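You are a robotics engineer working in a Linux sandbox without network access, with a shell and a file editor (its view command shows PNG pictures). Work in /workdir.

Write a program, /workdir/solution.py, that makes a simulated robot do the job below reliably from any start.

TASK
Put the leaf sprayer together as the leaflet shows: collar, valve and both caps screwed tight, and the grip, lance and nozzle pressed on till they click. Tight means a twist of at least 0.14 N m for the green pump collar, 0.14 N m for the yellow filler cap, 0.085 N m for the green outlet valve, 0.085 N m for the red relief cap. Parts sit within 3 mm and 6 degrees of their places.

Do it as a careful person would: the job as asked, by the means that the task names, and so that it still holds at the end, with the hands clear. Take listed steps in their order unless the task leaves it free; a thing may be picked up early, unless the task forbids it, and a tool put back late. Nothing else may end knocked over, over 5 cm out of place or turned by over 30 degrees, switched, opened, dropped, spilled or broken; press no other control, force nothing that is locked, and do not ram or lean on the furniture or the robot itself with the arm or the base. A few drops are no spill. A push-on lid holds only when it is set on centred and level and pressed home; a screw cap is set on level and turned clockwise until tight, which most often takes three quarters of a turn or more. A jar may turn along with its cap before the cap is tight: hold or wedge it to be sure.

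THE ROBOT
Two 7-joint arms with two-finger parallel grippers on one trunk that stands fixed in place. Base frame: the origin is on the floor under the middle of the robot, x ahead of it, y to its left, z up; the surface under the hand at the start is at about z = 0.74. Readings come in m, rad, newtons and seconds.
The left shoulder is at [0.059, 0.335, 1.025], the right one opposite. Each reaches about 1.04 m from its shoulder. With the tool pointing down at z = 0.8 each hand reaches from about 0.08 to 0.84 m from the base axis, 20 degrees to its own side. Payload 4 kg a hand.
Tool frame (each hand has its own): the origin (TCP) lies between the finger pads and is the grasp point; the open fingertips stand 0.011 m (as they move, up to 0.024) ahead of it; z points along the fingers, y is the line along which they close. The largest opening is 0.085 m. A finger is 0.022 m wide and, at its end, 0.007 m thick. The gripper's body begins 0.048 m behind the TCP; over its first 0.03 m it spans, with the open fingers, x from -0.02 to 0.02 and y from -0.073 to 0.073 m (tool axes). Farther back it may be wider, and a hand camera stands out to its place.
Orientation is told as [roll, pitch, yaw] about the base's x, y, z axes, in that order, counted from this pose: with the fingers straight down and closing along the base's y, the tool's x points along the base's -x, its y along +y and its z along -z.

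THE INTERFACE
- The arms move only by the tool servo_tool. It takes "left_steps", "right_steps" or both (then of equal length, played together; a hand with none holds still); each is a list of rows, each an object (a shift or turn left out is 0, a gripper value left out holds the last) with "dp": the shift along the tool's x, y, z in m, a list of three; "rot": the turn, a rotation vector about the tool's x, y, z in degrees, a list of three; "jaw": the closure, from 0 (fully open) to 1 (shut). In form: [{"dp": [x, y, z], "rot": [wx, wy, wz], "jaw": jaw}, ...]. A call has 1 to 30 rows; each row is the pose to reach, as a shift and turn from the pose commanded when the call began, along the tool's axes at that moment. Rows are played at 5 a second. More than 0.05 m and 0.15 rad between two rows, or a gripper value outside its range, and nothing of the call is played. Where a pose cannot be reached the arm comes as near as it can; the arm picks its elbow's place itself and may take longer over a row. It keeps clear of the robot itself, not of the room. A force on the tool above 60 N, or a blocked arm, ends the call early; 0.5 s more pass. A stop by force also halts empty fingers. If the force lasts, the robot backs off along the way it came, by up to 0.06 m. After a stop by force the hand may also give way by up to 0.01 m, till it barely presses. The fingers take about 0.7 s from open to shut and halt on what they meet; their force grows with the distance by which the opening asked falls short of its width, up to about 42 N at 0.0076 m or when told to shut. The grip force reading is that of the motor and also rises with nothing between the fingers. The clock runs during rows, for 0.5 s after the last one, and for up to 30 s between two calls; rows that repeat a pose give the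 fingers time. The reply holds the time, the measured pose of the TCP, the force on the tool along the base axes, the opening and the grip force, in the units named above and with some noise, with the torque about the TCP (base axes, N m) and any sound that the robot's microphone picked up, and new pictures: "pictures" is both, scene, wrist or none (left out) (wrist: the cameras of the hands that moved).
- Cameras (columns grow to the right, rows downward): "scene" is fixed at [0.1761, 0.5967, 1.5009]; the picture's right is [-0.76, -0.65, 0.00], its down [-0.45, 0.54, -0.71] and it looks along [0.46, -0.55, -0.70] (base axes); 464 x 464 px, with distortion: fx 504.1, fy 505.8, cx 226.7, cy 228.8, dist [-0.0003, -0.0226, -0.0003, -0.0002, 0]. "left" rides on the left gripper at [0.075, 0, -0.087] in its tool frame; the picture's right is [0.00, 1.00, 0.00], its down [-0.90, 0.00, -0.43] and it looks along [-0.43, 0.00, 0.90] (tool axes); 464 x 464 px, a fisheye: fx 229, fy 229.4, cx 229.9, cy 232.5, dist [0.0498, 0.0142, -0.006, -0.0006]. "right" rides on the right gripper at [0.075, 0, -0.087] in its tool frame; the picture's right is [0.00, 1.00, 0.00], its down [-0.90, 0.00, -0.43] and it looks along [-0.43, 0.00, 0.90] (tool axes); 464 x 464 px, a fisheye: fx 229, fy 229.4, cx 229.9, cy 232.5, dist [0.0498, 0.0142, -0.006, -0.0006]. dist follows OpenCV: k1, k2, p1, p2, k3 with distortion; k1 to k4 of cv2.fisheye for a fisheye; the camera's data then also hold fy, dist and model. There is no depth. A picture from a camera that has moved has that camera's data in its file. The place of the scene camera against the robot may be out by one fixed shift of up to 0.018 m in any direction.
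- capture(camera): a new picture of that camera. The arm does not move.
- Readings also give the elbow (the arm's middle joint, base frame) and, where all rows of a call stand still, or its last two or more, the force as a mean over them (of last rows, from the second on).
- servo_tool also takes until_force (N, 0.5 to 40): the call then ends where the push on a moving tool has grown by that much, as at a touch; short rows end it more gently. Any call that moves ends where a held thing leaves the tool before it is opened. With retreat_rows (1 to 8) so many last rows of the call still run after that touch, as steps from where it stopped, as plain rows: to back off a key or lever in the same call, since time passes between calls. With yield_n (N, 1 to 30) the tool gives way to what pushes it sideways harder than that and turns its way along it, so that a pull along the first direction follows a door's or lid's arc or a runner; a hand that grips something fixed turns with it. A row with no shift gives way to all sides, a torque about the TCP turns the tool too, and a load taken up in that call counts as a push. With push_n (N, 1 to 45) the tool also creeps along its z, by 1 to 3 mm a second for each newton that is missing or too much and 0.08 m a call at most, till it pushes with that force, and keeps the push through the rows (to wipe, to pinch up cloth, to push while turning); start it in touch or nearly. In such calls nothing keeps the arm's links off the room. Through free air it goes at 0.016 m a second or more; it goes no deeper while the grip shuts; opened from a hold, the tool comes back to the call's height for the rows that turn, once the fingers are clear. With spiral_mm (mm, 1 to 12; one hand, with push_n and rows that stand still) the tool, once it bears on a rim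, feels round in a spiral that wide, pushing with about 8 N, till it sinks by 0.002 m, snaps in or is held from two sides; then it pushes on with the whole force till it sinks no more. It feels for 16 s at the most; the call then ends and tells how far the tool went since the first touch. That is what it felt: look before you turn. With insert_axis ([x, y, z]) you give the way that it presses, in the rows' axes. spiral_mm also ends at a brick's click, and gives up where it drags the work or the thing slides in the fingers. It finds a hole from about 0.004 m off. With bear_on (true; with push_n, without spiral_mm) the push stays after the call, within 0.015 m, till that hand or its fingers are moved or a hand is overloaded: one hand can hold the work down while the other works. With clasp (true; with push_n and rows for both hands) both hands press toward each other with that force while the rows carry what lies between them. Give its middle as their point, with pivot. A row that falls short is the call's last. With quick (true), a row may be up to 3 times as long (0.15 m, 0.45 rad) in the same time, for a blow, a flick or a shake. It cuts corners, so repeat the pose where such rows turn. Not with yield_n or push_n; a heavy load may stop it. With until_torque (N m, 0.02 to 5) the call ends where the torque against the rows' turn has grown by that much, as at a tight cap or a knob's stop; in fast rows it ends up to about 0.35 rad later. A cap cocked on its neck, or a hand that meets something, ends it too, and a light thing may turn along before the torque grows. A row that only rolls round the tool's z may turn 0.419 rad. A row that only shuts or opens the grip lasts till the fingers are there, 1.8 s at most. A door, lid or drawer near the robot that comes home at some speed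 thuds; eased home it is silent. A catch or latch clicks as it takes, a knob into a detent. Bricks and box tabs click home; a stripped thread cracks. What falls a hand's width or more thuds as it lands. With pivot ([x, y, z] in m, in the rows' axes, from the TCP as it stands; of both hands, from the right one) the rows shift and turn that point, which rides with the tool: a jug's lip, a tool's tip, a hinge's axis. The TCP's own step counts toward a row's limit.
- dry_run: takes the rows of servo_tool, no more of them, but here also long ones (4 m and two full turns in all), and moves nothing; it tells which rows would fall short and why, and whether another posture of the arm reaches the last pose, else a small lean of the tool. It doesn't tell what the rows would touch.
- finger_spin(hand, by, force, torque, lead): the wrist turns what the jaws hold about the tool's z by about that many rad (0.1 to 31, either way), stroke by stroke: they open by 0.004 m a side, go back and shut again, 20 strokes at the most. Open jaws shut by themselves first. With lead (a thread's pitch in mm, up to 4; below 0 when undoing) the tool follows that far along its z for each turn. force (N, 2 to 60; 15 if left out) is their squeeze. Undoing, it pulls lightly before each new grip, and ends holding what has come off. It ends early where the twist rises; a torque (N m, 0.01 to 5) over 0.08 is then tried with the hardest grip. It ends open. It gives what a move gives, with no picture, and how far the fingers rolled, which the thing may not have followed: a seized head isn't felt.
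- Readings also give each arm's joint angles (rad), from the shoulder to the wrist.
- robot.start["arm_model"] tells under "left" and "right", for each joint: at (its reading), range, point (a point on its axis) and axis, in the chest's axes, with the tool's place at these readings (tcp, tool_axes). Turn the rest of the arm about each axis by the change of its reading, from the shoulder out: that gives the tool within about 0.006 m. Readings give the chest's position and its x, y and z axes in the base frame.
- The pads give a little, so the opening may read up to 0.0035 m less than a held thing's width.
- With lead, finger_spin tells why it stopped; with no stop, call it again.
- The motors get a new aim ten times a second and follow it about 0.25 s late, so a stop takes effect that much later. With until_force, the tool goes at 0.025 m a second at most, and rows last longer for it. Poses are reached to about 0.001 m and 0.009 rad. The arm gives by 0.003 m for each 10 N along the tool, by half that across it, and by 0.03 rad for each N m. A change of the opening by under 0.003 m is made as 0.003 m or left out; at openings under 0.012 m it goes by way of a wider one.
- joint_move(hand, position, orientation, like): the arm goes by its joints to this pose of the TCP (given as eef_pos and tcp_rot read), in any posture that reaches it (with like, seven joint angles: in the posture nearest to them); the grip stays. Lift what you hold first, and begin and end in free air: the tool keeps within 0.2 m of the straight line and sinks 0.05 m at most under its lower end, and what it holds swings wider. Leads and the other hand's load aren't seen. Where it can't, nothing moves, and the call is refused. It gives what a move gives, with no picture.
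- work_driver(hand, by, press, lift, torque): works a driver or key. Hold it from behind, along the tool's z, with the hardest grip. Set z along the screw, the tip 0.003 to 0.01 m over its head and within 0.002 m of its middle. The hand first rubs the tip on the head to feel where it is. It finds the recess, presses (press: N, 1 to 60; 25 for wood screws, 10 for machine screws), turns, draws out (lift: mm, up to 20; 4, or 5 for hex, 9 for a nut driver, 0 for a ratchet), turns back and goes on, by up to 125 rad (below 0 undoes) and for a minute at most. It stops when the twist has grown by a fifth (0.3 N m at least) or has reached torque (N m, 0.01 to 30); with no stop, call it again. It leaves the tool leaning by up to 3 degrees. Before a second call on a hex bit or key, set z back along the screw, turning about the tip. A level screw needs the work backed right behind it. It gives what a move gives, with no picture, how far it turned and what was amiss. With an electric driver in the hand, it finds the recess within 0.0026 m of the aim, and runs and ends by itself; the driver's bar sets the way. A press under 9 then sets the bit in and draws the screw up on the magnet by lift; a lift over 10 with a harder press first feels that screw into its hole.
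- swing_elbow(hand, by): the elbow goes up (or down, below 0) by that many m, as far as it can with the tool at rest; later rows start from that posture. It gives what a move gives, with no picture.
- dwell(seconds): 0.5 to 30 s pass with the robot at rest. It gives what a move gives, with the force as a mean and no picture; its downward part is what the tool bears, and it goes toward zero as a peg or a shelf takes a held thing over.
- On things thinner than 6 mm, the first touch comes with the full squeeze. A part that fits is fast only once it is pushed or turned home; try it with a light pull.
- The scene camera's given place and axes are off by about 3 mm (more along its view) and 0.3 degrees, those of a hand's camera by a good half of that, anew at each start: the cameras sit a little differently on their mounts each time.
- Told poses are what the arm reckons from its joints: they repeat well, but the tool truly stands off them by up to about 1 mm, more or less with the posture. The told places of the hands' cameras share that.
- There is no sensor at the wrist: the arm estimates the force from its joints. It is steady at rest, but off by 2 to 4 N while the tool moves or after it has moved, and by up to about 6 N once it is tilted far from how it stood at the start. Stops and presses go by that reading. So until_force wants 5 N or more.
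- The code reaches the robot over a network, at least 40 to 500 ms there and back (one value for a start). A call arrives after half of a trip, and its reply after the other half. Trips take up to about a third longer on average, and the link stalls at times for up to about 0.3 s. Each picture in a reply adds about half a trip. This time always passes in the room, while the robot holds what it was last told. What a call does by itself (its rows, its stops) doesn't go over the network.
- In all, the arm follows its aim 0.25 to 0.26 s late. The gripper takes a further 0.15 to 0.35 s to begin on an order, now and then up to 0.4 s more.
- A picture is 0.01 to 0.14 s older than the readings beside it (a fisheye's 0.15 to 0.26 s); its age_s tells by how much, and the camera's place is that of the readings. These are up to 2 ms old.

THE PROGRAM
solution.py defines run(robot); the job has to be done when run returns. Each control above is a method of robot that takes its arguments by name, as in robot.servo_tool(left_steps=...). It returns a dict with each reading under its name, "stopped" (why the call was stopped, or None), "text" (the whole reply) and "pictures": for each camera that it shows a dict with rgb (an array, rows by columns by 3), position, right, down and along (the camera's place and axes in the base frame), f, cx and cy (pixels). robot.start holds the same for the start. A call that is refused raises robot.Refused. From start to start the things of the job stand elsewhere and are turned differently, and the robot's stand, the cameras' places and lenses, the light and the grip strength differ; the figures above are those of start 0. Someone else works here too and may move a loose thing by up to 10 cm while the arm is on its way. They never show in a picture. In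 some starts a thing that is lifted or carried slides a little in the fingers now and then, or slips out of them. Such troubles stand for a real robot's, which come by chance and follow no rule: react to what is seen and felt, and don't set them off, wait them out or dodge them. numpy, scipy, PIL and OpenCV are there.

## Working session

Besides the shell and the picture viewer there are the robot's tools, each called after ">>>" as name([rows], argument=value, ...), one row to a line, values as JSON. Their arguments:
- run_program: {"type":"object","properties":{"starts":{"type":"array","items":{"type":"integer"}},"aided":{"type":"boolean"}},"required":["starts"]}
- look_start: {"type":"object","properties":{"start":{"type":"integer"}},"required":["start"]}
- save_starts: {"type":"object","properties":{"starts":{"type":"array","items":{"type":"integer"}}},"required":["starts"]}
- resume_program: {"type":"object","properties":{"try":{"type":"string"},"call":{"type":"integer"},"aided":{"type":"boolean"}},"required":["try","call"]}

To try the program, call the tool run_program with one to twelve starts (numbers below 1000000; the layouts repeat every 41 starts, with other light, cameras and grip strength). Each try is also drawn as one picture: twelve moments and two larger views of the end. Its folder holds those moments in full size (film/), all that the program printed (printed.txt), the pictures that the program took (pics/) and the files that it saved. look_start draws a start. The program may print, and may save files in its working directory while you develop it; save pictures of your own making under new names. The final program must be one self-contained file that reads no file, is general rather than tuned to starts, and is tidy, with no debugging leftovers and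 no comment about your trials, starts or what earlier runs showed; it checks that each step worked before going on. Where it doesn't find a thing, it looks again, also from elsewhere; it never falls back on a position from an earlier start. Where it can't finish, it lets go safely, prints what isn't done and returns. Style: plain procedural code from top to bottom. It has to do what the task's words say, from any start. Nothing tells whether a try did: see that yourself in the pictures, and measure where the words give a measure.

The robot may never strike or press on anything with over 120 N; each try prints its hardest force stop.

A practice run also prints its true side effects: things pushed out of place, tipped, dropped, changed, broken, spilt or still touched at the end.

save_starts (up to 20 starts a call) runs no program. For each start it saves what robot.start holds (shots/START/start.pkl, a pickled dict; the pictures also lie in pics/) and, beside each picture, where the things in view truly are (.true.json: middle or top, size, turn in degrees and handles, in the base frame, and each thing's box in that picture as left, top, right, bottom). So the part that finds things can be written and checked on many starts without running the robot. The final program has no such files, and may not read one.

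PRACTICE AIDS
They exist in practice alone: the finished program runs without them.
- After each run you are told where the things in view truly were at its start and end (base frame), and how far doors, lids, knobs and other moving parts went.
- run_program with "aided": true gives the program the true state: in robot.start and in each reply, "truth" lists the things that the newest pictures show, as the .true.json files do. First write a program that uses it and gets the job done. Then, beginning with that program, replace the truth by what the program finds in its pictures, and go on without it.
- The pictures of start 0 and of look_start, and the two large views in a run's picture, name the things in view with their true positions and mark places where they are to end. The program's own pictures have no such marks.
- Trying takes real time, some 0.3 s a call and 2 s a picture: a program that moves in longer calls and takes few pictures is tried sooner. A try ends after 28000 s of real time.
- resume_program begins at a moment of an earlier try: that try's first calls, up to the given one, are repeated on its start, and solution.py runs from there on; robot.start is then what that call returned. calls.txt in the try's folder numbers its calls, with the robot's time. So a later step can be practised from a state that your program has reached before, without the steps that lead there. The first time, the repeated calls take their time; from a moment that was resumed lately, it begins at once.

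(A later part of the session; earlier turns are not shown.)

```bash
cd /workdir && cat src/a_const.py src/b_geom.py src/c_world.py src/d_motion.py
```

```text
"""Puts the leaf sprayer together as its leaflet shows.

Lengths are in mm and angles in degrees; only joint angles are in rad. A pose is a 4 x 4 matrix.
A part's own frame has its origin in the middle of its lower end and its z along its axis.
"""
import functools
from types import SimpleNamespace

import cv2
import numpy as np
from scipy import ndimage
from scipy.spatial.transform import Rotation

X, Y, Z = np.eye(3)
DOWNWARD = np.diag([-1.0, 1.0, -1.0, 1.0])
HANDS = ("left", "right")
NOTHING = np.zeros((0, 16))

SHOULDER = np.array([60.0, 330.0, 1025.0])
UPPER_ARM, FOREARM, WRIST_TO_TCP, REACH = 420.8, 314.3, 309.5, 718
JOINT_LIMITS = np.array([2.0, 2.1, 2.9, 2.45, 2.3, 1.95, 2.85])
JOINT_STIFFNESS = 1.16e6  # N mm per rad
FULL_OPENING = 85.2
CAMERA = np.array([75.0, 0.0, -87.0])

TABLE_TOP, BOARD_TOP, TANK_HEIGHT = 740.0, 748.6, 95.0
HOVER = 16
THREAD_LEAD, FREE_TURN = 3, 640  # mm a turn; the degrees that a cap goes at least before it is tight

# The stands on the board, from its middle: x, y, radius, height.
STANDS = [(70, 340, 13, 20), (60, 260, 19, 10), (60, 180, 21, 20), (100, -350, 13, 30),
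          (-70, 335, 14, 14), (-110, 245, 15, 5), (-110, -305, 13, 10)]

# The tank's necks: x, y, and their turned sections as for the parts.
PUMP, FILLER, RELIEF, OUTLET = (0, 58), (0, -60), (-36, 0), (36, 0)
NECKS = {PUMP: [(95, 115, 21.5), (115, 122, 16.75)], FILLER: [(95, 113, 25)],
         RELIEF: [(95, 112, 9.5)], OUTLET: [(95, 112, 9.5)]}
BORES = {PUMP: (120.9, 14.3), FILLER: (111.9, 20.4), RELIEF: (109.6, 6.1), OUTLET: (109.6, 6.1)}

# The parts in the leaflet's order.
#   sections: turned sections (from z, to z, radius[, radius at the upper end]); colours: one for each section
#   holes: rims (z, radius) in the end faces
#   width, bands: the opening at which the fingers hold it, and the stretches of its axis where they may
#   neck, mouth, rest: where it goes, the height at which it meets its partner, the height at which it comes to rest
#   drop: how far it may fall when it is let go; home: its height once it is screwed or pressed on
#   twist: the least twist in N m, for those that are screwed on
PARTS = {
    "seal": dict(sections=[(0, 8, 21.5)], colours=["coral"], holes=[(0, 17.5), (8, 17.5)],
                 width=8, bands=[(0, 8)], neck=PUMP, mouth=122, rest=115.2, drop=7.5),
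    "barrel": dict(sections=[(0, 88, 13.75), (88, 96, 21)], colours=["black"] * 2, holes=[(96, 11)],
                   width=42, bands=[(88, 96)], neck=PUMP, mouth=123, rest=35.4, drop=6),
    "ball": dict(sections=[(0, 18.8, 9.4)], colours=["blue"], holes=[],
                 width=19, bands=[(5.4, 13.4)], neck=PUMP, mouth=131.4, rest=39, drop=91),
    "plunger": dict(sections=[(0, 11, 10.5), (11, 107, 4), (107, 109, 4, 2.5)], colours=["coral", None, None], holes=[],
                    width=8, bands=[(75, 107)], neck=PUMP, mouth=131.4, rest=57.9, drop=0),
    "collar": dict(sections=[(0, 33, 26.7)], colours=["green"], holes=[(0, 22), (33, 4.7)],
                   width=54, bands=[(0, 33)], neck=PUMP, mouth=167, rest=110.9, drop=1, home=105.2, twist=0.14),
    "grip": dict(sections=[(0, 14, 9.5), (14, 24, 20), (24, 29, 20, 15)], colours=["black"] * 3, holes=[],
                 width=40, bands=[(14, 24)], neck=PUMP, mouth=167, rest=156, drop=0, home=154.9),
    "poppet": dict(sections=[(0, 18, 5.5), (18, 28, 9.5)], colours=["brass"] * 2, holes=[],
                   width=19, bands=[(18, 28)], neck=RELIEF, mouth=112, rest=93.4, drop=4),
    "strainer": dict(sections=[(0, 3, 18, 20), (3, 42, 20), (42, 52, 25)], colours=["white"] * 3, holes=[(52, 17.5)],
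                     width=50, bands=[(42, 52)], neck=FILLER, mouth=113, rest=70.4, drop=5),
    "red cap": dict(sections=[(0, 28, 14.75)], colours=["red"], holes=[(0, 10.25), (28, 2)],
                    width=30, bands=[(0, 28)], neck=RELIEF, mouth=122, rest=106.4, drop=1, home=100.4, twist=0.085),
    "yellow cap": dict(sections=[(0, 27, 29.5)], colours=["yellow"], holes=[(0, 25.25)],
                       width=59, bands=[(0, 27)], neck=FILLER, mouth=123, rest=107, drop=1, home=100.9, twist=0.14),
    "dip tube": dict(sections=[(0, 80, 4.5), (80, 96, 5.6), (96, 106, 9.5)], colours=["white"] * 3, holes=[(106, 2.5)],
                     width=19, bands=[(96, 106)], neck=OUTLET, mouth=112, rest=16, drop=4),
    "valve": dict(sections=[(0, 20, 15), (20, 24, 15, 12.6), (24, 45, 12.6), (45, 59, 10.6)], colours=["green"] * 4,
                  holes=[(0, 10.7), (59, 5.2)],
                  width=21, bands=[(45, 59)], neck=OUTLET, mouth=122, rest=106.4, drop=1, home=100.4, twist=0.085),
    "lance": dict(sections=[(0, 12, 4.75), (12, 29, 9), (29, 75, 4.5), (75, 89, 8)], colours=["brass"] * 4, holes=[(89, 5)],
                  width=16, bands=[(75, 89)], neck=OUTLET, mouth=159, rest=153, drop=0, home=147),
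    "filter": dict(sections=[(0, 11, 4.3), (11, 19, 7.9)], colours=[None, "blue"], holes=[(19, 2)],
                   width=16, bands=[(11, 19)], neck=OUTLET, mouth=236, rest=225, drop=1),
    "nozzle": dict(sections=[(0, 32, 12), (32, 34, 12, 10)], colours=["orange"] * 2, holes=[(0, 8.5)],
                   width=24, bands=[(0, 32), (0, 17)], neck=OUTLET, mouth=244, rest=230, drop=0, home=224),
}

# The nozzle's spout points along its x: the height of the spout's axis, and its sections.
SPOUT_HEIGHT, SPOUT = 26, [(10, 21, 6.5), (21, 26, 6.5, 3)]

# Colours by hue, saturation and value against the tank's white: a shade has the colour where all terms are above 0.
COLOURS = {
    "red": lambda h, s, v: [(h + 14) / 5, (13 - h) / 4, (s - 0.33) / 0.1, (v - 0.1) / 0.1],
    "coral": lambda h, s, v: [(h - 4) / 4, (21 - h) / 4, (s + 0.3 * v - 0.74) / 0.1, (v - 0.12) / 0.1],
    "orange": lambda h, s, v: [(h - 11) / 4, (31 - h) / 4, (s + 0.45 * v - h / 100 - 0.73) / 0.1, (v - 0.15) / 0.1],
    "brass": lambda h, s, v: [(h - 27) / 4, (72 - h) / 5, (v - 0.1) / 0.1, (s - 0.13) / 0.1,
                              np.maximum((s + 0.3 * v - 0.83) / 0.1, np.minimum((h - 44) / 4, (v - 0.9) / 0.1))],
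    "yellow": lambda h, s, v: [(h + 20 * s - 48) / 4, (58 - h) / 5, (s + 0.3 * v - 0.73) / 0.1, (v - 0.15) / 0.1],
    "green": lambda h, s, v: [(h - 65) / 15, (170 - h) / 15, (s - 0.15) / 0.1, (v - 0.04) / 0.05],
    "blue": lambda h, s, v: [(h - 200) / 10, (262 - h) / 10, (s - 0.18) / 0.1, (v - 0.12) / 0.1],
    "black": lambda h, s, v: [(np.maximum(0.55 - 0.58 * s, 0.22) - v) / 0.1],
    "white": lambda h, s, v: [(0.52 - s - 0.33 * np.minimum(v, 1)) / 0.1, (v - 0.33) / 0.1],
}

state = SimpleNamespace()


# ---------------------------------------------------------------- geometry

def unit(v):
    return v / np.sqrt(np.square(v).sum(-1, keepdims=True) + 1e-24)


def pose(p=(0, 0, 0), R=np.eye(3)):
    T = np.eye(4)
    T[:3, :3], T[:3, 3] = R, p
    return T


def turn(axis, degrees):
    """A pose that turns about an axis through the origin."""
    return pose(R=cv2.Rodrigues(np.radians(np.multiply(axis, degrees)))[0])


def inverse(T):
    return pose(-T[:3, 3] @ T[:3, :3], T[:3, :3].T)


def carry(T, points):
    return np.asarray(points, float) @ T[:3, :3].T + T[:3, 3]


def shifted(T, by):
    return pose(T[:3, 3] + by, T[:3, :3])


def nudged(T, step):
    """T shifted by step[:3] (mm) and turned about its own origin by step[3:] (degrees)."""
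    return pose(T[:3, 3] + step[:3], turn(step[3:6], 1)[:3, :3] @ T[:3, :3])


def swung(T, point, degrees):
    """T turned about the upright line through the point."""
    return pose(point) @ turn(Z, degrees) @ pose(-point) @ T


def angle(a, b):
    return np.degrees(np.arccos(np.clip(np.dot(a, b), -1, 1)))


def gap(A, B):
    """Distance (mm) and angle (degrees) between two poses."""
    return np.linalg.norm(A[:3, 3] - B[:3, 3]), angle(1, (np.sum(A[:3, :3] * B[:3, :3]) - 1) / 2)


def heading(v):
    return np.degrees(np.arctan2(v[1], v[0]))


def wrapped(degrees):
    return (degrees + 180) % 360 - 180


def line(A, B, step=40, bend=8):
    """Poses on the straight way from A to B, without A."""
    far, bent = gap(A, B)
    n = int(max(far / step, bent / bend)) + 1
    whole = np.r_[B[:3, 3] - A[:3, 3], Rotation.from_matrix(B[:3, :3] @ A[:3, :3].T).as_rotvec(degrees=True)]
    return [nudged(A, whole * k / n) for k in range(1, n + 1)]


# A solid is a row: its pose (3 x 4), its three half sizes, and 1 for a cylinder or 0 for a box.

def box(x0, x1, y0, y1, z0, z1, cylinder=0):
    low, high = np.array([x0, y0, z0], float), np.array([x1, y1, z1], float)
    return np.r_[pose((low + high) / 2)[:3].ravel(), abs(high - low) / 2, cylinder]


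def cylinder(r, z0, z1, x=0, y=0):
    return box(x - r, x + r, y - r, y + r, z0, z1, 1)


def placed(T, solids):
    solids = np.array(solids, float).reshape(-1, 16)
    frames = T[:3, :3] @ solids[:, :12].reshape(-1, 3, 4)
    frames[:, :, 3] += T[:3, 3]
    return np.c_[frames.reshape(-1, 12), solids[:, 12:]]


def within(solids, points):
    """The points in the frame of each solid."""
    frames = solids[:, :12].reshape(-1, 3, 4)
    return (points - frames[:, None, :, 3]) @ frames[:, :, :3]


def distances(solids, points):
    """Signed distance from each solid to each point."""
    p = abs(within(solids, points))
    curved = solids[:, 15] > 0
    p[curved, :, 0] = np.hypot(p[curved, :, 0], p[curved, :, 1])
    p[curved, :, 1] = 0
    p -= solids[:, None, 12:15]
    return np.linalg.norm(np.maximum(p, 0), axis=2) + np.minimum(p.max(2), 0)


def clearance(solids, points, enough=25):
    """The least distance between the solids and the points, counted up to enough."""
    groups = np.resize(points, (len(points) // 24 + 1, 24, 3))
    centres = groups.mean(1)
    near = distances(solids, centres) < np.sqrt(np.square(groups - centres[:, None]).sum(2).max(1)) + enough
    return min(enough, distances(solids[near.any(1)], groups[near.any(0)].reshape(-1, 3)).min()) if near.any() else enough


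def hidden(solids, eye, points, grow=0.0):
    """Which of the points lie behind a solid as seen from the eye."""
    if len(solids) > 8 and len(points):
        centre = points.mean(0)
        spread = np.linalg.norm(points - centre, axis=1).max()
        along = np.linspace(eye, centre, 16)
        room = np.linspace(0, spread, 16) + np.linalg.norm(centre - eye) / 30 + abs(grow) * 2
        solids = solids[(distances(solids, along) < room).any(1)]
    o = within(solids, eye[None])
    d = within(solids, points) - o + 1e-9
    half = solids[:, None, 12:15] + grow
    a, b = (-half - o) / d, (half - o) / d
    a, b = np.minimum(a, b).T, np.maximum(a, b).T
    enter, leave = np.maximum(np.maximum(a[0], a[1]), a[2]).T, np.minimum(np.minimum(b[0], b[1]), b[2]).T
    dd = d[..., 0] ** 2 + d[..., 1] ** 2
    middle = -(o[..., 0] * d[..., 0] + o[..., 1] * d[..., 1]) / dd
    spread = middle ** 2 - (o[..., 0] ** 2 + o[..., 1] ** 2 - half[..., 0] ** 2) / dd
    spread = np.where(solids[:, 15:] > 0, np.sqrt(np.maximum(spread, 0)), np.inf)
    enter, leave = np.maximum(enter, middle - spread), np.minimum(leave, middle + spread)
    return ((enter < leave) & (enter < 1) & (leave > 0)).any(0)


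def skin(solids, spacing, grow=0):
    """Points that cover the surface of the solids."""
    points = []
    for s in solids:
        axes = [np.linspace(-h, h, int(2 * h / spacing) + 2) for h in s[12:15] + grow]
        p = np.stack(np.meshgrid(*axes), -1).reshape(-1, 3)
        p = p[(abs(p) > s[12:15] + grow - 1e-6).any(1)]
        if s[15]:
            p[:, :2] = unit(p[:, :2]) * abs(p[:, :2]).max(1, keepdims=True)
        points.append(carry(s[:12].reshape(3, 4), p))
    return np.vstack(points)


# ---------------------------------------------------------------- the hand and the arm

def tip(width):
    """How far the fingertips stand ahead of the TCP at this opening."""
    return np.sqrt(57.5 ** 2 - (width / 2 - 5.5) ** 2) - 33


def link(y0, z0, y1, z1, half_thickness, half_width):
    length = np.hypot(y1 - y0, z1 - z0)
    T = pose((0, y0, z0)) @ turn(X, np.degrees(np.arctan2(y0 - y1, z1 - z0)))
    return placed(T, box(-half_width, half_width, -half_thickness, half_thickness, -3, length + 3))[0]


@functools.lru_cache(None)
def hand_shape(width):
    """The hand at this opening in its tool frame: the solids, and points on their skin."""
    y, z = width / 2, tip(width)
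    finger = [box(-11, 11, y, y + 7.5, z - 38, z), box(-8, 8, y + 7, y + 13.5, z - 38, z - 6)]
    links = [link(y + 9, z - 34, y + 25, z - 50, 6, 13), link(y + 25, z - 50, 59 + width / 20, -64 - width / 4, 6, 13),
             link(y + 7, z - 45, 13, -77, 5, 19), link(59 + width / 20, -64 - width / 4, 30, -84, 6, 13)]
    finger, links = [np.vstack([s, placed(turn(Z, 180), s)]) for s in (finger, links)]
    body = np.array([box(-20, 20, -22, 22, -70, -48), box(-32, 32, -40, 40, -100, -66), cylinder(40, -160, -96),
                     cylinder(46, -330, -160), box(-58, -30, -19, 19, -123, -83), box(35, 84, -46, 46, -166, -128)])
    camera = np.array([box(60, 97, -18, 18, -118, -81)])
    points = np.vstack([skin(finger, 5), skin(links, 9, 1), skin(body[:1], 9), skin(body[1:], 15, 4), skin(camera, 10, 4)])
    return np.vstack([finger, links, body]), points


def mirrored(hand, T):
    """The right arm is the mirror image of the left one."""
    return T * np.outer([1, -1, 1, 1], [1, -1, 1, 1]) if hand == "right" else T


def posture(hand, T, like=None, beyond=0):
    """Joint angles, elbow up, that put the tool at T, or None. With like: the nearest ones, whatever the limits.

    The limits leave some room in reserve; beyond tells what share of it may be used.
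    """
    T = mirrored(hand, T)
    w = T[:3, 3] - WRIST_TO_TCP * T[:3, 2] - SHOULDER
    far = np.linalg.norm(w)
    if like is None and not 290 - 10 * beyond < far < REACH + 12 * beyond:
        return None
    q1 = -np.arctan2(w[1], w[0])
    q4 = np.arccos(np.clip((far ** 2 - UPPER_ARM ** 2 - FOREARM ** 2) / (2 * UPPER_ARM * FOREARM), -1, 1))
    q2 = np.arccos(w[2] / far) - np.arctan2(FOREARM * np.sin(q4), UPPER_ARM + FOREARM * np.cos(q4))
    c, s, cp, sp = np.cos(q1), np.sin(q1), np.cos(q2 + q4), np.sin(q2 + q4)
    M = np.array([[cp * c, -cp * s, -sp], [s, c, 0], [sp * c, -sp * s, cp]]) @ T[:3, :3]
    found = []
    for bend in (1, -1):
        q5, q7 = np.arctan2(bend * M[1, 2], bend * M[0, 2]), np.arctan2(-bend * M[2, 1], bend * M[2, 0])
        q = np.array([q1, q2, 0, q4, q5, bend * np.arccos(np.clip(M[2, 2], -1, 1)), q7])
        if like is not None:
            found.append(q + 2 * np.pi * np.round((like - q) / (2 * np.pi)))
        elif (abs(q) < JOINT_LIMITS + 0.12 * beyond).all():
            return q
    return min(found, key=lambda q: abs(q - like).sum(), default=None)


def tool_pose(hand, q):
    q = np.degrees(q)
    T = pose(SHOULDER) @ turn(Z, -q[0]) @ turn(Y, q[1]) @ pose(UPPER_ARM * Z) @ turn(Z, q[2]) @ turn(Y, q[3])
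    return mirrored(hand, T @ pose(FOREARM * Z) @ turn(Z, q[4]) @ turn(Y, q[5]) @ turn(Z, q[6] + 180) @ pose(WRIST_TO_TCP * Z))


# ---------------------------------------------------------------- what stands on the table

def height(name):
    return PARTS[name]["sections"][-1][1]


def middle(name, T):
    return carry(T, height(name) / 2 * Z)


def spun_like(name, T, like):
    """The pose T of a part; a round one is turned about its axis to be as near as it can to the pose like."""
    return T if name == "nozzle" else T @ turn(Z, heading(T[:3, :3].T @ like[:3, 0]))


def turned_pieces(name):
    """The frame, the section and the colour of each turned piece of a part."""
    pieces = [(np.eye(4), s, colour or "plain") for s, colour in zip(PARTS[name]["sections"], PARTS[name]["colours"])]
    return pieces + [(pose(SPOUT_HEIGHT * Z) @ turn(Y, 90), s, "orange") for s in SPOUT if name == "nozzle"]


@functools.lru_cache(None)
def part_solids(name):
    if name == "seal":
        return np.vstack([placed(turn(Z, a), box(17.5, 21.3, -3, 3, 0, 8)) for a in range(0, 360, 15)])
    return np.vstack([placed(frame, cylinder((s[2] + s[-1]) / 2, s[0], s[1])) for frame, s, _ in turned_pieces(name)])


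@functools.lru_cache(None)
def part_skin(name):
    return skin(part_solids(name), 6)


def tank_solids(skip=None):
    """The tank with all that is on it so far, in its own frame."""
    solids = [box(-60, 60, -100, 100, 0, TANK_HEIGHT), box(-8, 8, -152, -100, 24, 88)]
    solids += [cylinder(r, z0, z1, *neck) for neck, sections in NECKS.items() for z0, z1, r in sections]
    return np.vstack(solids + [placed(T, part_solids(name)) for name, T in state.mounted.items() if name != skip])


def screens(name):
    """What may hide this part from a camera: the leaflet, the stands, the tank and the other parts."""
    leaflet = placed(pose((178, 0, -9)) @ turn(Y, 28), box(0, 60, 25, 495, -20, 315))
    fixed = np.vstack([leaflet] + [cylinder(r, 0, h, x, y) for x, y, r, h in STANDS])
    others = [placed(T, part_solids(n)) for n, T in state.loose.items() if n != name]
    return np.vstack([placed(state.board, fixed), placed(state.tank, tank_solids(name))] + others)


def obstacles(skip=None):
    """All that the hands keep clear of. Till the tank is found, that is the whole space where it may stand."""
    table = box(200, 1200, -1200, 1200, 600, TABLE_TOP)
    if state.tank is None:
        return np.array([table, box(400, 900, -600, 600, 600, TABLE_TOP + 140), box(770, 1100, -100, 600, 600, 1020)])
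    return np.vstack([table, placed(state.board, box(-150, 150, -400, 400, -20, 0)), screens(skip)])


def floor_under(point):
    """The height of the table, the board or the tank's top at this place."""
    if (abs(carry(inverse(state.tank), point)[:2]) < [60, 100]).all():
        return BOARD_TOP + TANK_HEIGHT
    return BOARD_TOP if (abs(carry(inverse(state.board), point)[:2]) < [150, 400]).all() else TABLE_TOP


def floors_near(point, radius=12):
    return [floor_under(point + radius * d) for d in (X, -X, Y, -Y)]


def on_neck(name, z):
    """The pose in the tank's frame of a part that stands on its neck at this height."""
    return pose((*PARTS[name]["neck"], z)) @ turn(Z, 180)


# ---------------------------------------------------------------- moving

class Trouble(Exception):
    """A step did not go as planned."""


def order(control, **arguments):
    state.reading = getattr(state.robot, control)(**arguments)
    state.clicked |= any(sound in str(state.reading.get("heard")) for sound in ("click", "snap"))
    return state.reading


def measured(hand):
    R = Rotation.from_euler("xyz", state.reading[hand + "_tcp_rot"]).as_matrix()
    return pose(np.multiply(state.reading[hand + "_eef_pos"], 1000), R) @ DOWNWARD


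def joints(hand):
    return np.array(state.reading[hand + "_joint angles"], float)


def opening(hand):
    return 1000 * state.reading[hand + "_grip_width"]


def force(hand):
    return np.array(state.reading.get(hand + "_mean force", state.reading[hand + "_wrist_force"]), float)


def other(hand):
    return HANDS[hand == "left"]


def jaw(width):
    return float(np.clip(1 - width / FULL_OPENING, 0, 1))


def set_jaws(hand, width):
    order("servo_tool", **{hand + "_steps": [{"jaw": jaw(width)}]})
    return opening(hand)


def play(hand, poses, width=None, **options):
    """Plays the poses as rows and keeps track of the commanded pose. False if the rows were stopped."""
    while poses:
        start, rows = state.aim[hand], []
        for T in poses[:30]:
            D = inverse(start) @ T
            rot = Rotation.from_matrix(D[:3, :3]).as_rotvec(degrees=True)
            rows.append({"dp": (D[:3, 3] / 1000).tolist(), "rot": rot.tolist()})
            if width is not None:
                rows[-1]["jaw"] = jaw(width)
            if np.linalg.norm(rot) > 150:
                break
        played, poses = poses[:len(rows)], poses[len(rows):]
        reply = order("servo_tool", **{hand + "_steps": rows}, **options)
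        state.aim[hand] = played[-1]
        if reply["stopped"]:
            here = measured(hand)
            way = [T for A, B in zip([start] + played, played) for T in line(A, B, 0.3, 0.3)]
            on_the_way = "row's line" in reply["text"]
            state.aim[hand] = min(way, key=lambda T: np.hypot(*gap(T, here))) if on_the_way else here
            return False
    return True


def settle(hand):
    """With the tool in free air, its measured pose tells what the commanded one is. True if they agreed."""
    here = measured(hand)
    far, bent = gap(here, state.aim[hand])
    state.aim[hand] = here if far > 1.5 or bent > 1.2 else line(state.aim[hand], here, far / 2.5 + 1e-6, 360)[0]
    return far < 3 and bent < 2


def through(hand, goals, step):
    return [T for A, B in zip((state.aim[hand], *goals), goals) for T in line(A, B, step)]


def glide(hand, *goals, width=None, step=25):
    """Moves through free air along straight lines."""
    way = through(hand, goals, step)
    arrived = play(hand, way + way[-1:], width)
    return settle(hand) and arrived


def feel(hand, *goals, step=4.5, newtons=7):
    """Moves slowly through the goals and stops at a touch. Gives how far short of the last one the tool stands."""
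    play(hand, through(hand, goals, step), until_force=newtons)
    return gap(measured(hand), goals[-1])[0]


def pushing(hand, T, newtons):
    """The pose to command so that the tool, held at T, pushes straight down with this force: the arm gives."""
    push = -newtons * Z
    step = np.r_[0.15 * (push + T[:3, 2] * (T[:3, 2] @ push)), 0, 0, 0]
    elbow = np.multiply(state.reading[hand + "_elbow"], 1000)
    for joint in (mirrored(hand, pose(SHOULDER))[:3, 3], elbow, carry(T, -WRIST_TO_TCP * Z)):
        give = np.cross(T[:3, 3] - joint, push) / JOINT_STIFFNESS
        step += np.r_[np.cross(give, T[:3, 3] - joint), np.degrees(give)]
    return nudged(T, step)


def load(hand, width=None):
    """Points that cover the hand and what it holds, in the tool's frame."""
    points = hand_shape(round(opening(hand) if width is None else width))[1]
    if state.held.get(hand):
        name, T = state.held[hand]
        points = np.vstack([points, carry(T, part_skin(name))])
    return points


def hand_solids(hand):
    return placed(measured(hand), hand_shape(round(opening(hand)))[0])


def raised(hand, T, points, level):
    """T lifted until all the points are above the level, and kept where the arm is neither stretched nor upright."""
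    T = mirrored(hand, shifted(T, max(0, level - carry(T, points)[:, 2].min()) * Z))
    w = T[:3, 3] - WRIST_TO_TCP * T[:3, 2] - SHOULDER
    out = np.hypot(w[0], w[1])
    nearest = 0.22 * UPPER_ARM + np.sqrt(max(FOREARM ** 2 - (0.975 * UPPER_ARM - w[2]) ** 2, 0))
    farthest = np.sqrt(max((REACH - 1) ** 2 - w[2] ** 2, 0))
    return mirrored(hand, shifted(T, (np.clip(out, nearest, farthest) - out) * unit(w * [1, 1, 0])))


def swing(hand, A, B, qa, qb):
    """The tool's poses while the joints go evenly from qa to qb."""
    n = int(abs(qb - qa).max() / 0.02) + 2
    off = A[:3, 3] - tool_pose(hand, qa)[:3, 3]
    fine = [shifted(tool_pose(hand, qa + (qb - qa) * k / n), off * (1 - k / n)) for k in range(1, n)] + [B]
    way, last = [], A
    for T, following in zip(fine, fine[1:]):
        far, bent = gap(last, following)
        if far > 42 or bent > 7.8:
            way, last = way + line(last, T, 45, 8.2), T
    return way + line(last, B, 45, 8.2)


def is_free(start, way, points, solids, margin):
    """Whether the way keeps the margin, or at least as much room as there is at its ends."""
    margin = min([margin] + [clearance(solids, carry(T, points)) - 1 for T in (start, way[-1])])
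    fine = (T for A, B in zip([start] + way, way) for T in line(A, B, 15, 5))
    return all(clearance(solids, carry(T, points), max(margin, 0)) >= margin for T in fine)


def route(hand, goal, points):
    """A free way to the goal: the poses up, across and down, and the joint angles at the end of the way across."""
    start, solids = state.aim[hand], np.vstack([obstacles(), hand_solids(other(hand))])
    q_start, q_goal = posture(hand, start, joints(hand)), posture(hand, goal)
    q_goal = posture(hand, goal, beyond=1) if q_goal is None else q_goal
    if q_goal is None:
        raise Trouble("the %s hand does not reach its place" % hand)
    far, bent = gap(start, goal)
    if far < 110 and abs(q_goal - q_start).max() < 0.6 and is_free(start, line(start, goal), points, solids, 8):
        return [], line(start, goal), [], q_goal
    turned_over = q_start[5] * q_goal[5] < 0
    for level in TABLE_TOP + np.array([125, 160, 200, 240, 290, 340]):
        A, B = raised(hand, start, points, level), raised(hand, goal, points, level)
        qa, qb = posture(hand, A, q_start), posture(hand, B, q_goal)
        up, across, down = line(start, A), swing(hand, A, B, qa, qb), line(B, goal)
        blanket = box(200, 1200, -1200, 1200, 600, TABLE_TOP + (150 if turned_over else 100))
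        if (is_free(start, up, points, solids, 10) and is_free(B, down, points, solids, 10)
                and all(clearance(np.vstack([solids, blanket]), carry(T, points), 60) > (50 if turned_over else 18)
                        for P, Q in zip([A] + across, across) for T in line(P, Q, 20, 5))):
            return up, across, down, qb
    raise Trouble("no free way for the %s hand" % hand)


def by_joints(hand, T, q):
    """Goes to T in the posture q, from and to places high above the table."""
    rpy = Rotation.from_matrix((T @ DOWNWARD)[:3, :3]).as_euler("xyz")
    try:
        order("joint_move", hand=hand, position=(T[:3, 3] / 1000).tolist(), orientation=rpy.tolist(), like=q.tolist())
    except state.robot.Refused:
        raise Trouble("the %s arm cannot change its posture" % hand)
    state.aim[hand] = T


def travel(hand, goal, width=None):
    """Takes the hand to the goal around all that is known, after the other hand has made room."""
    if state.at_work == other(hand):
        park(other(hand))
    state.at_work = hand
    points = load(hand) if width is None else np.vstack([load(hand), load(hand, width)])
    for attempt in range(3):
        up, across, down, q = route(hand, goal, points)
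        if up and (attempt or q[5] * joints(hand)[5] < 0):
            arrived = play(hand, up)
            if arrived:
                by_joints(hand, across[-1], q)
                arrived = play(hand, down + [goal], width)
        else:
            way = up + across + down
            way = [T for before, T in zip([state.aim[hand]] + way, way) if max(gap(before, T)) > 0.01]
            arrived = play(hand, way + [goal], width)
        if not arrived:
            settle(hand)
            raise Trouble("the %s hand was stopped on its way" % hand)
        if settle(hand):
            if abs(joints(hand)[2]) > 0.9 and joints(hand)[1] > 0.45:
                order("swing_elbow", hand=hand, by=0.3)
                settle(hand)
            return
    raise Trouble("the %s hand does not get to its place" % hand)


def park(hand):
    state.at_work = hand
    for yaw in sorted((90, 180, 250), key=lambda a: abs(wrapped(a - heading(-mirrored(hand, state.aim[hand])[:3, 0])))):
        goal = mirrored(hand, pose((480, 560, 1000)) @ turn(Z, yaw) @ DOWNWARD)
        if posture(hand, goal) is not None:
            travel(hand, goal)
            break
    state.at_work = None


def effort(hand, q, before=None):
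    """A price for a posture: for its distance from the one before, a nearly straight wrist and a stretched elbow."""
    before = joints(hand) if before is None else before
    return (0.35 * abs(q - before).max() + 1.5 * (q[5] * before[5] < 0) + 12 * max(0, 0.5 - abs(q[5]))
            + 4 * max(0, 0.7 - q[3]) + 10 * max(0, 0.3 - q[1]) + 2 * max(0, abs(q[6]) - 2.5))


def viewpoint(target, distance, hands=HANDS, unlike=()):
    """The hand and tool pose from which the target is best seen, if possible not from the places in unlike."""
    solids, choices = obstacles(), []
    blockers = solids[distances(solids, target[None])[:, 0] > 12]
    for hand in hands:
        outward = unit((target - SHOULDER * [1, 1 if hand == "left" else -1, 1]) * [1, 1, 0])
        for lean in range(0, 60, 12):
            for yaw in range(0, 360, 20):
                T = pose(target) @ turn(np.cross(outward, Z), lean) @ turn(Z, yaw) @ DOWNWARD @ pose((-18, 0, -distance))
                q = posture(hand, T)
                if q is not None:
                    sight = unit(carry(T, CAMERA) - target)
                    alike = sum(max(0, 32 - angle(sight, unit(eye - target))) for eye in unlike)
                    change = 2.5 * (state.at_work == other(hand))
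                    choices.append((lean / 20 + effort(hand, q) + alike / 6 + change, hand, T))
    best = None
    for price, hand, T in sorted(choices, key=lambda c: c[0]):
        if best and price >= best[0]:
            break
        if clearance(solids, carry(T, load(hand))) > 14:
            price += 8 * hidden(blockers, carry(T, CAMERA), target + 12 * np.array([X, -X, Y, -Y])).mean()
            if not best or price < best[0]:
                best = price, hand, T
    return best and best[1:]
```

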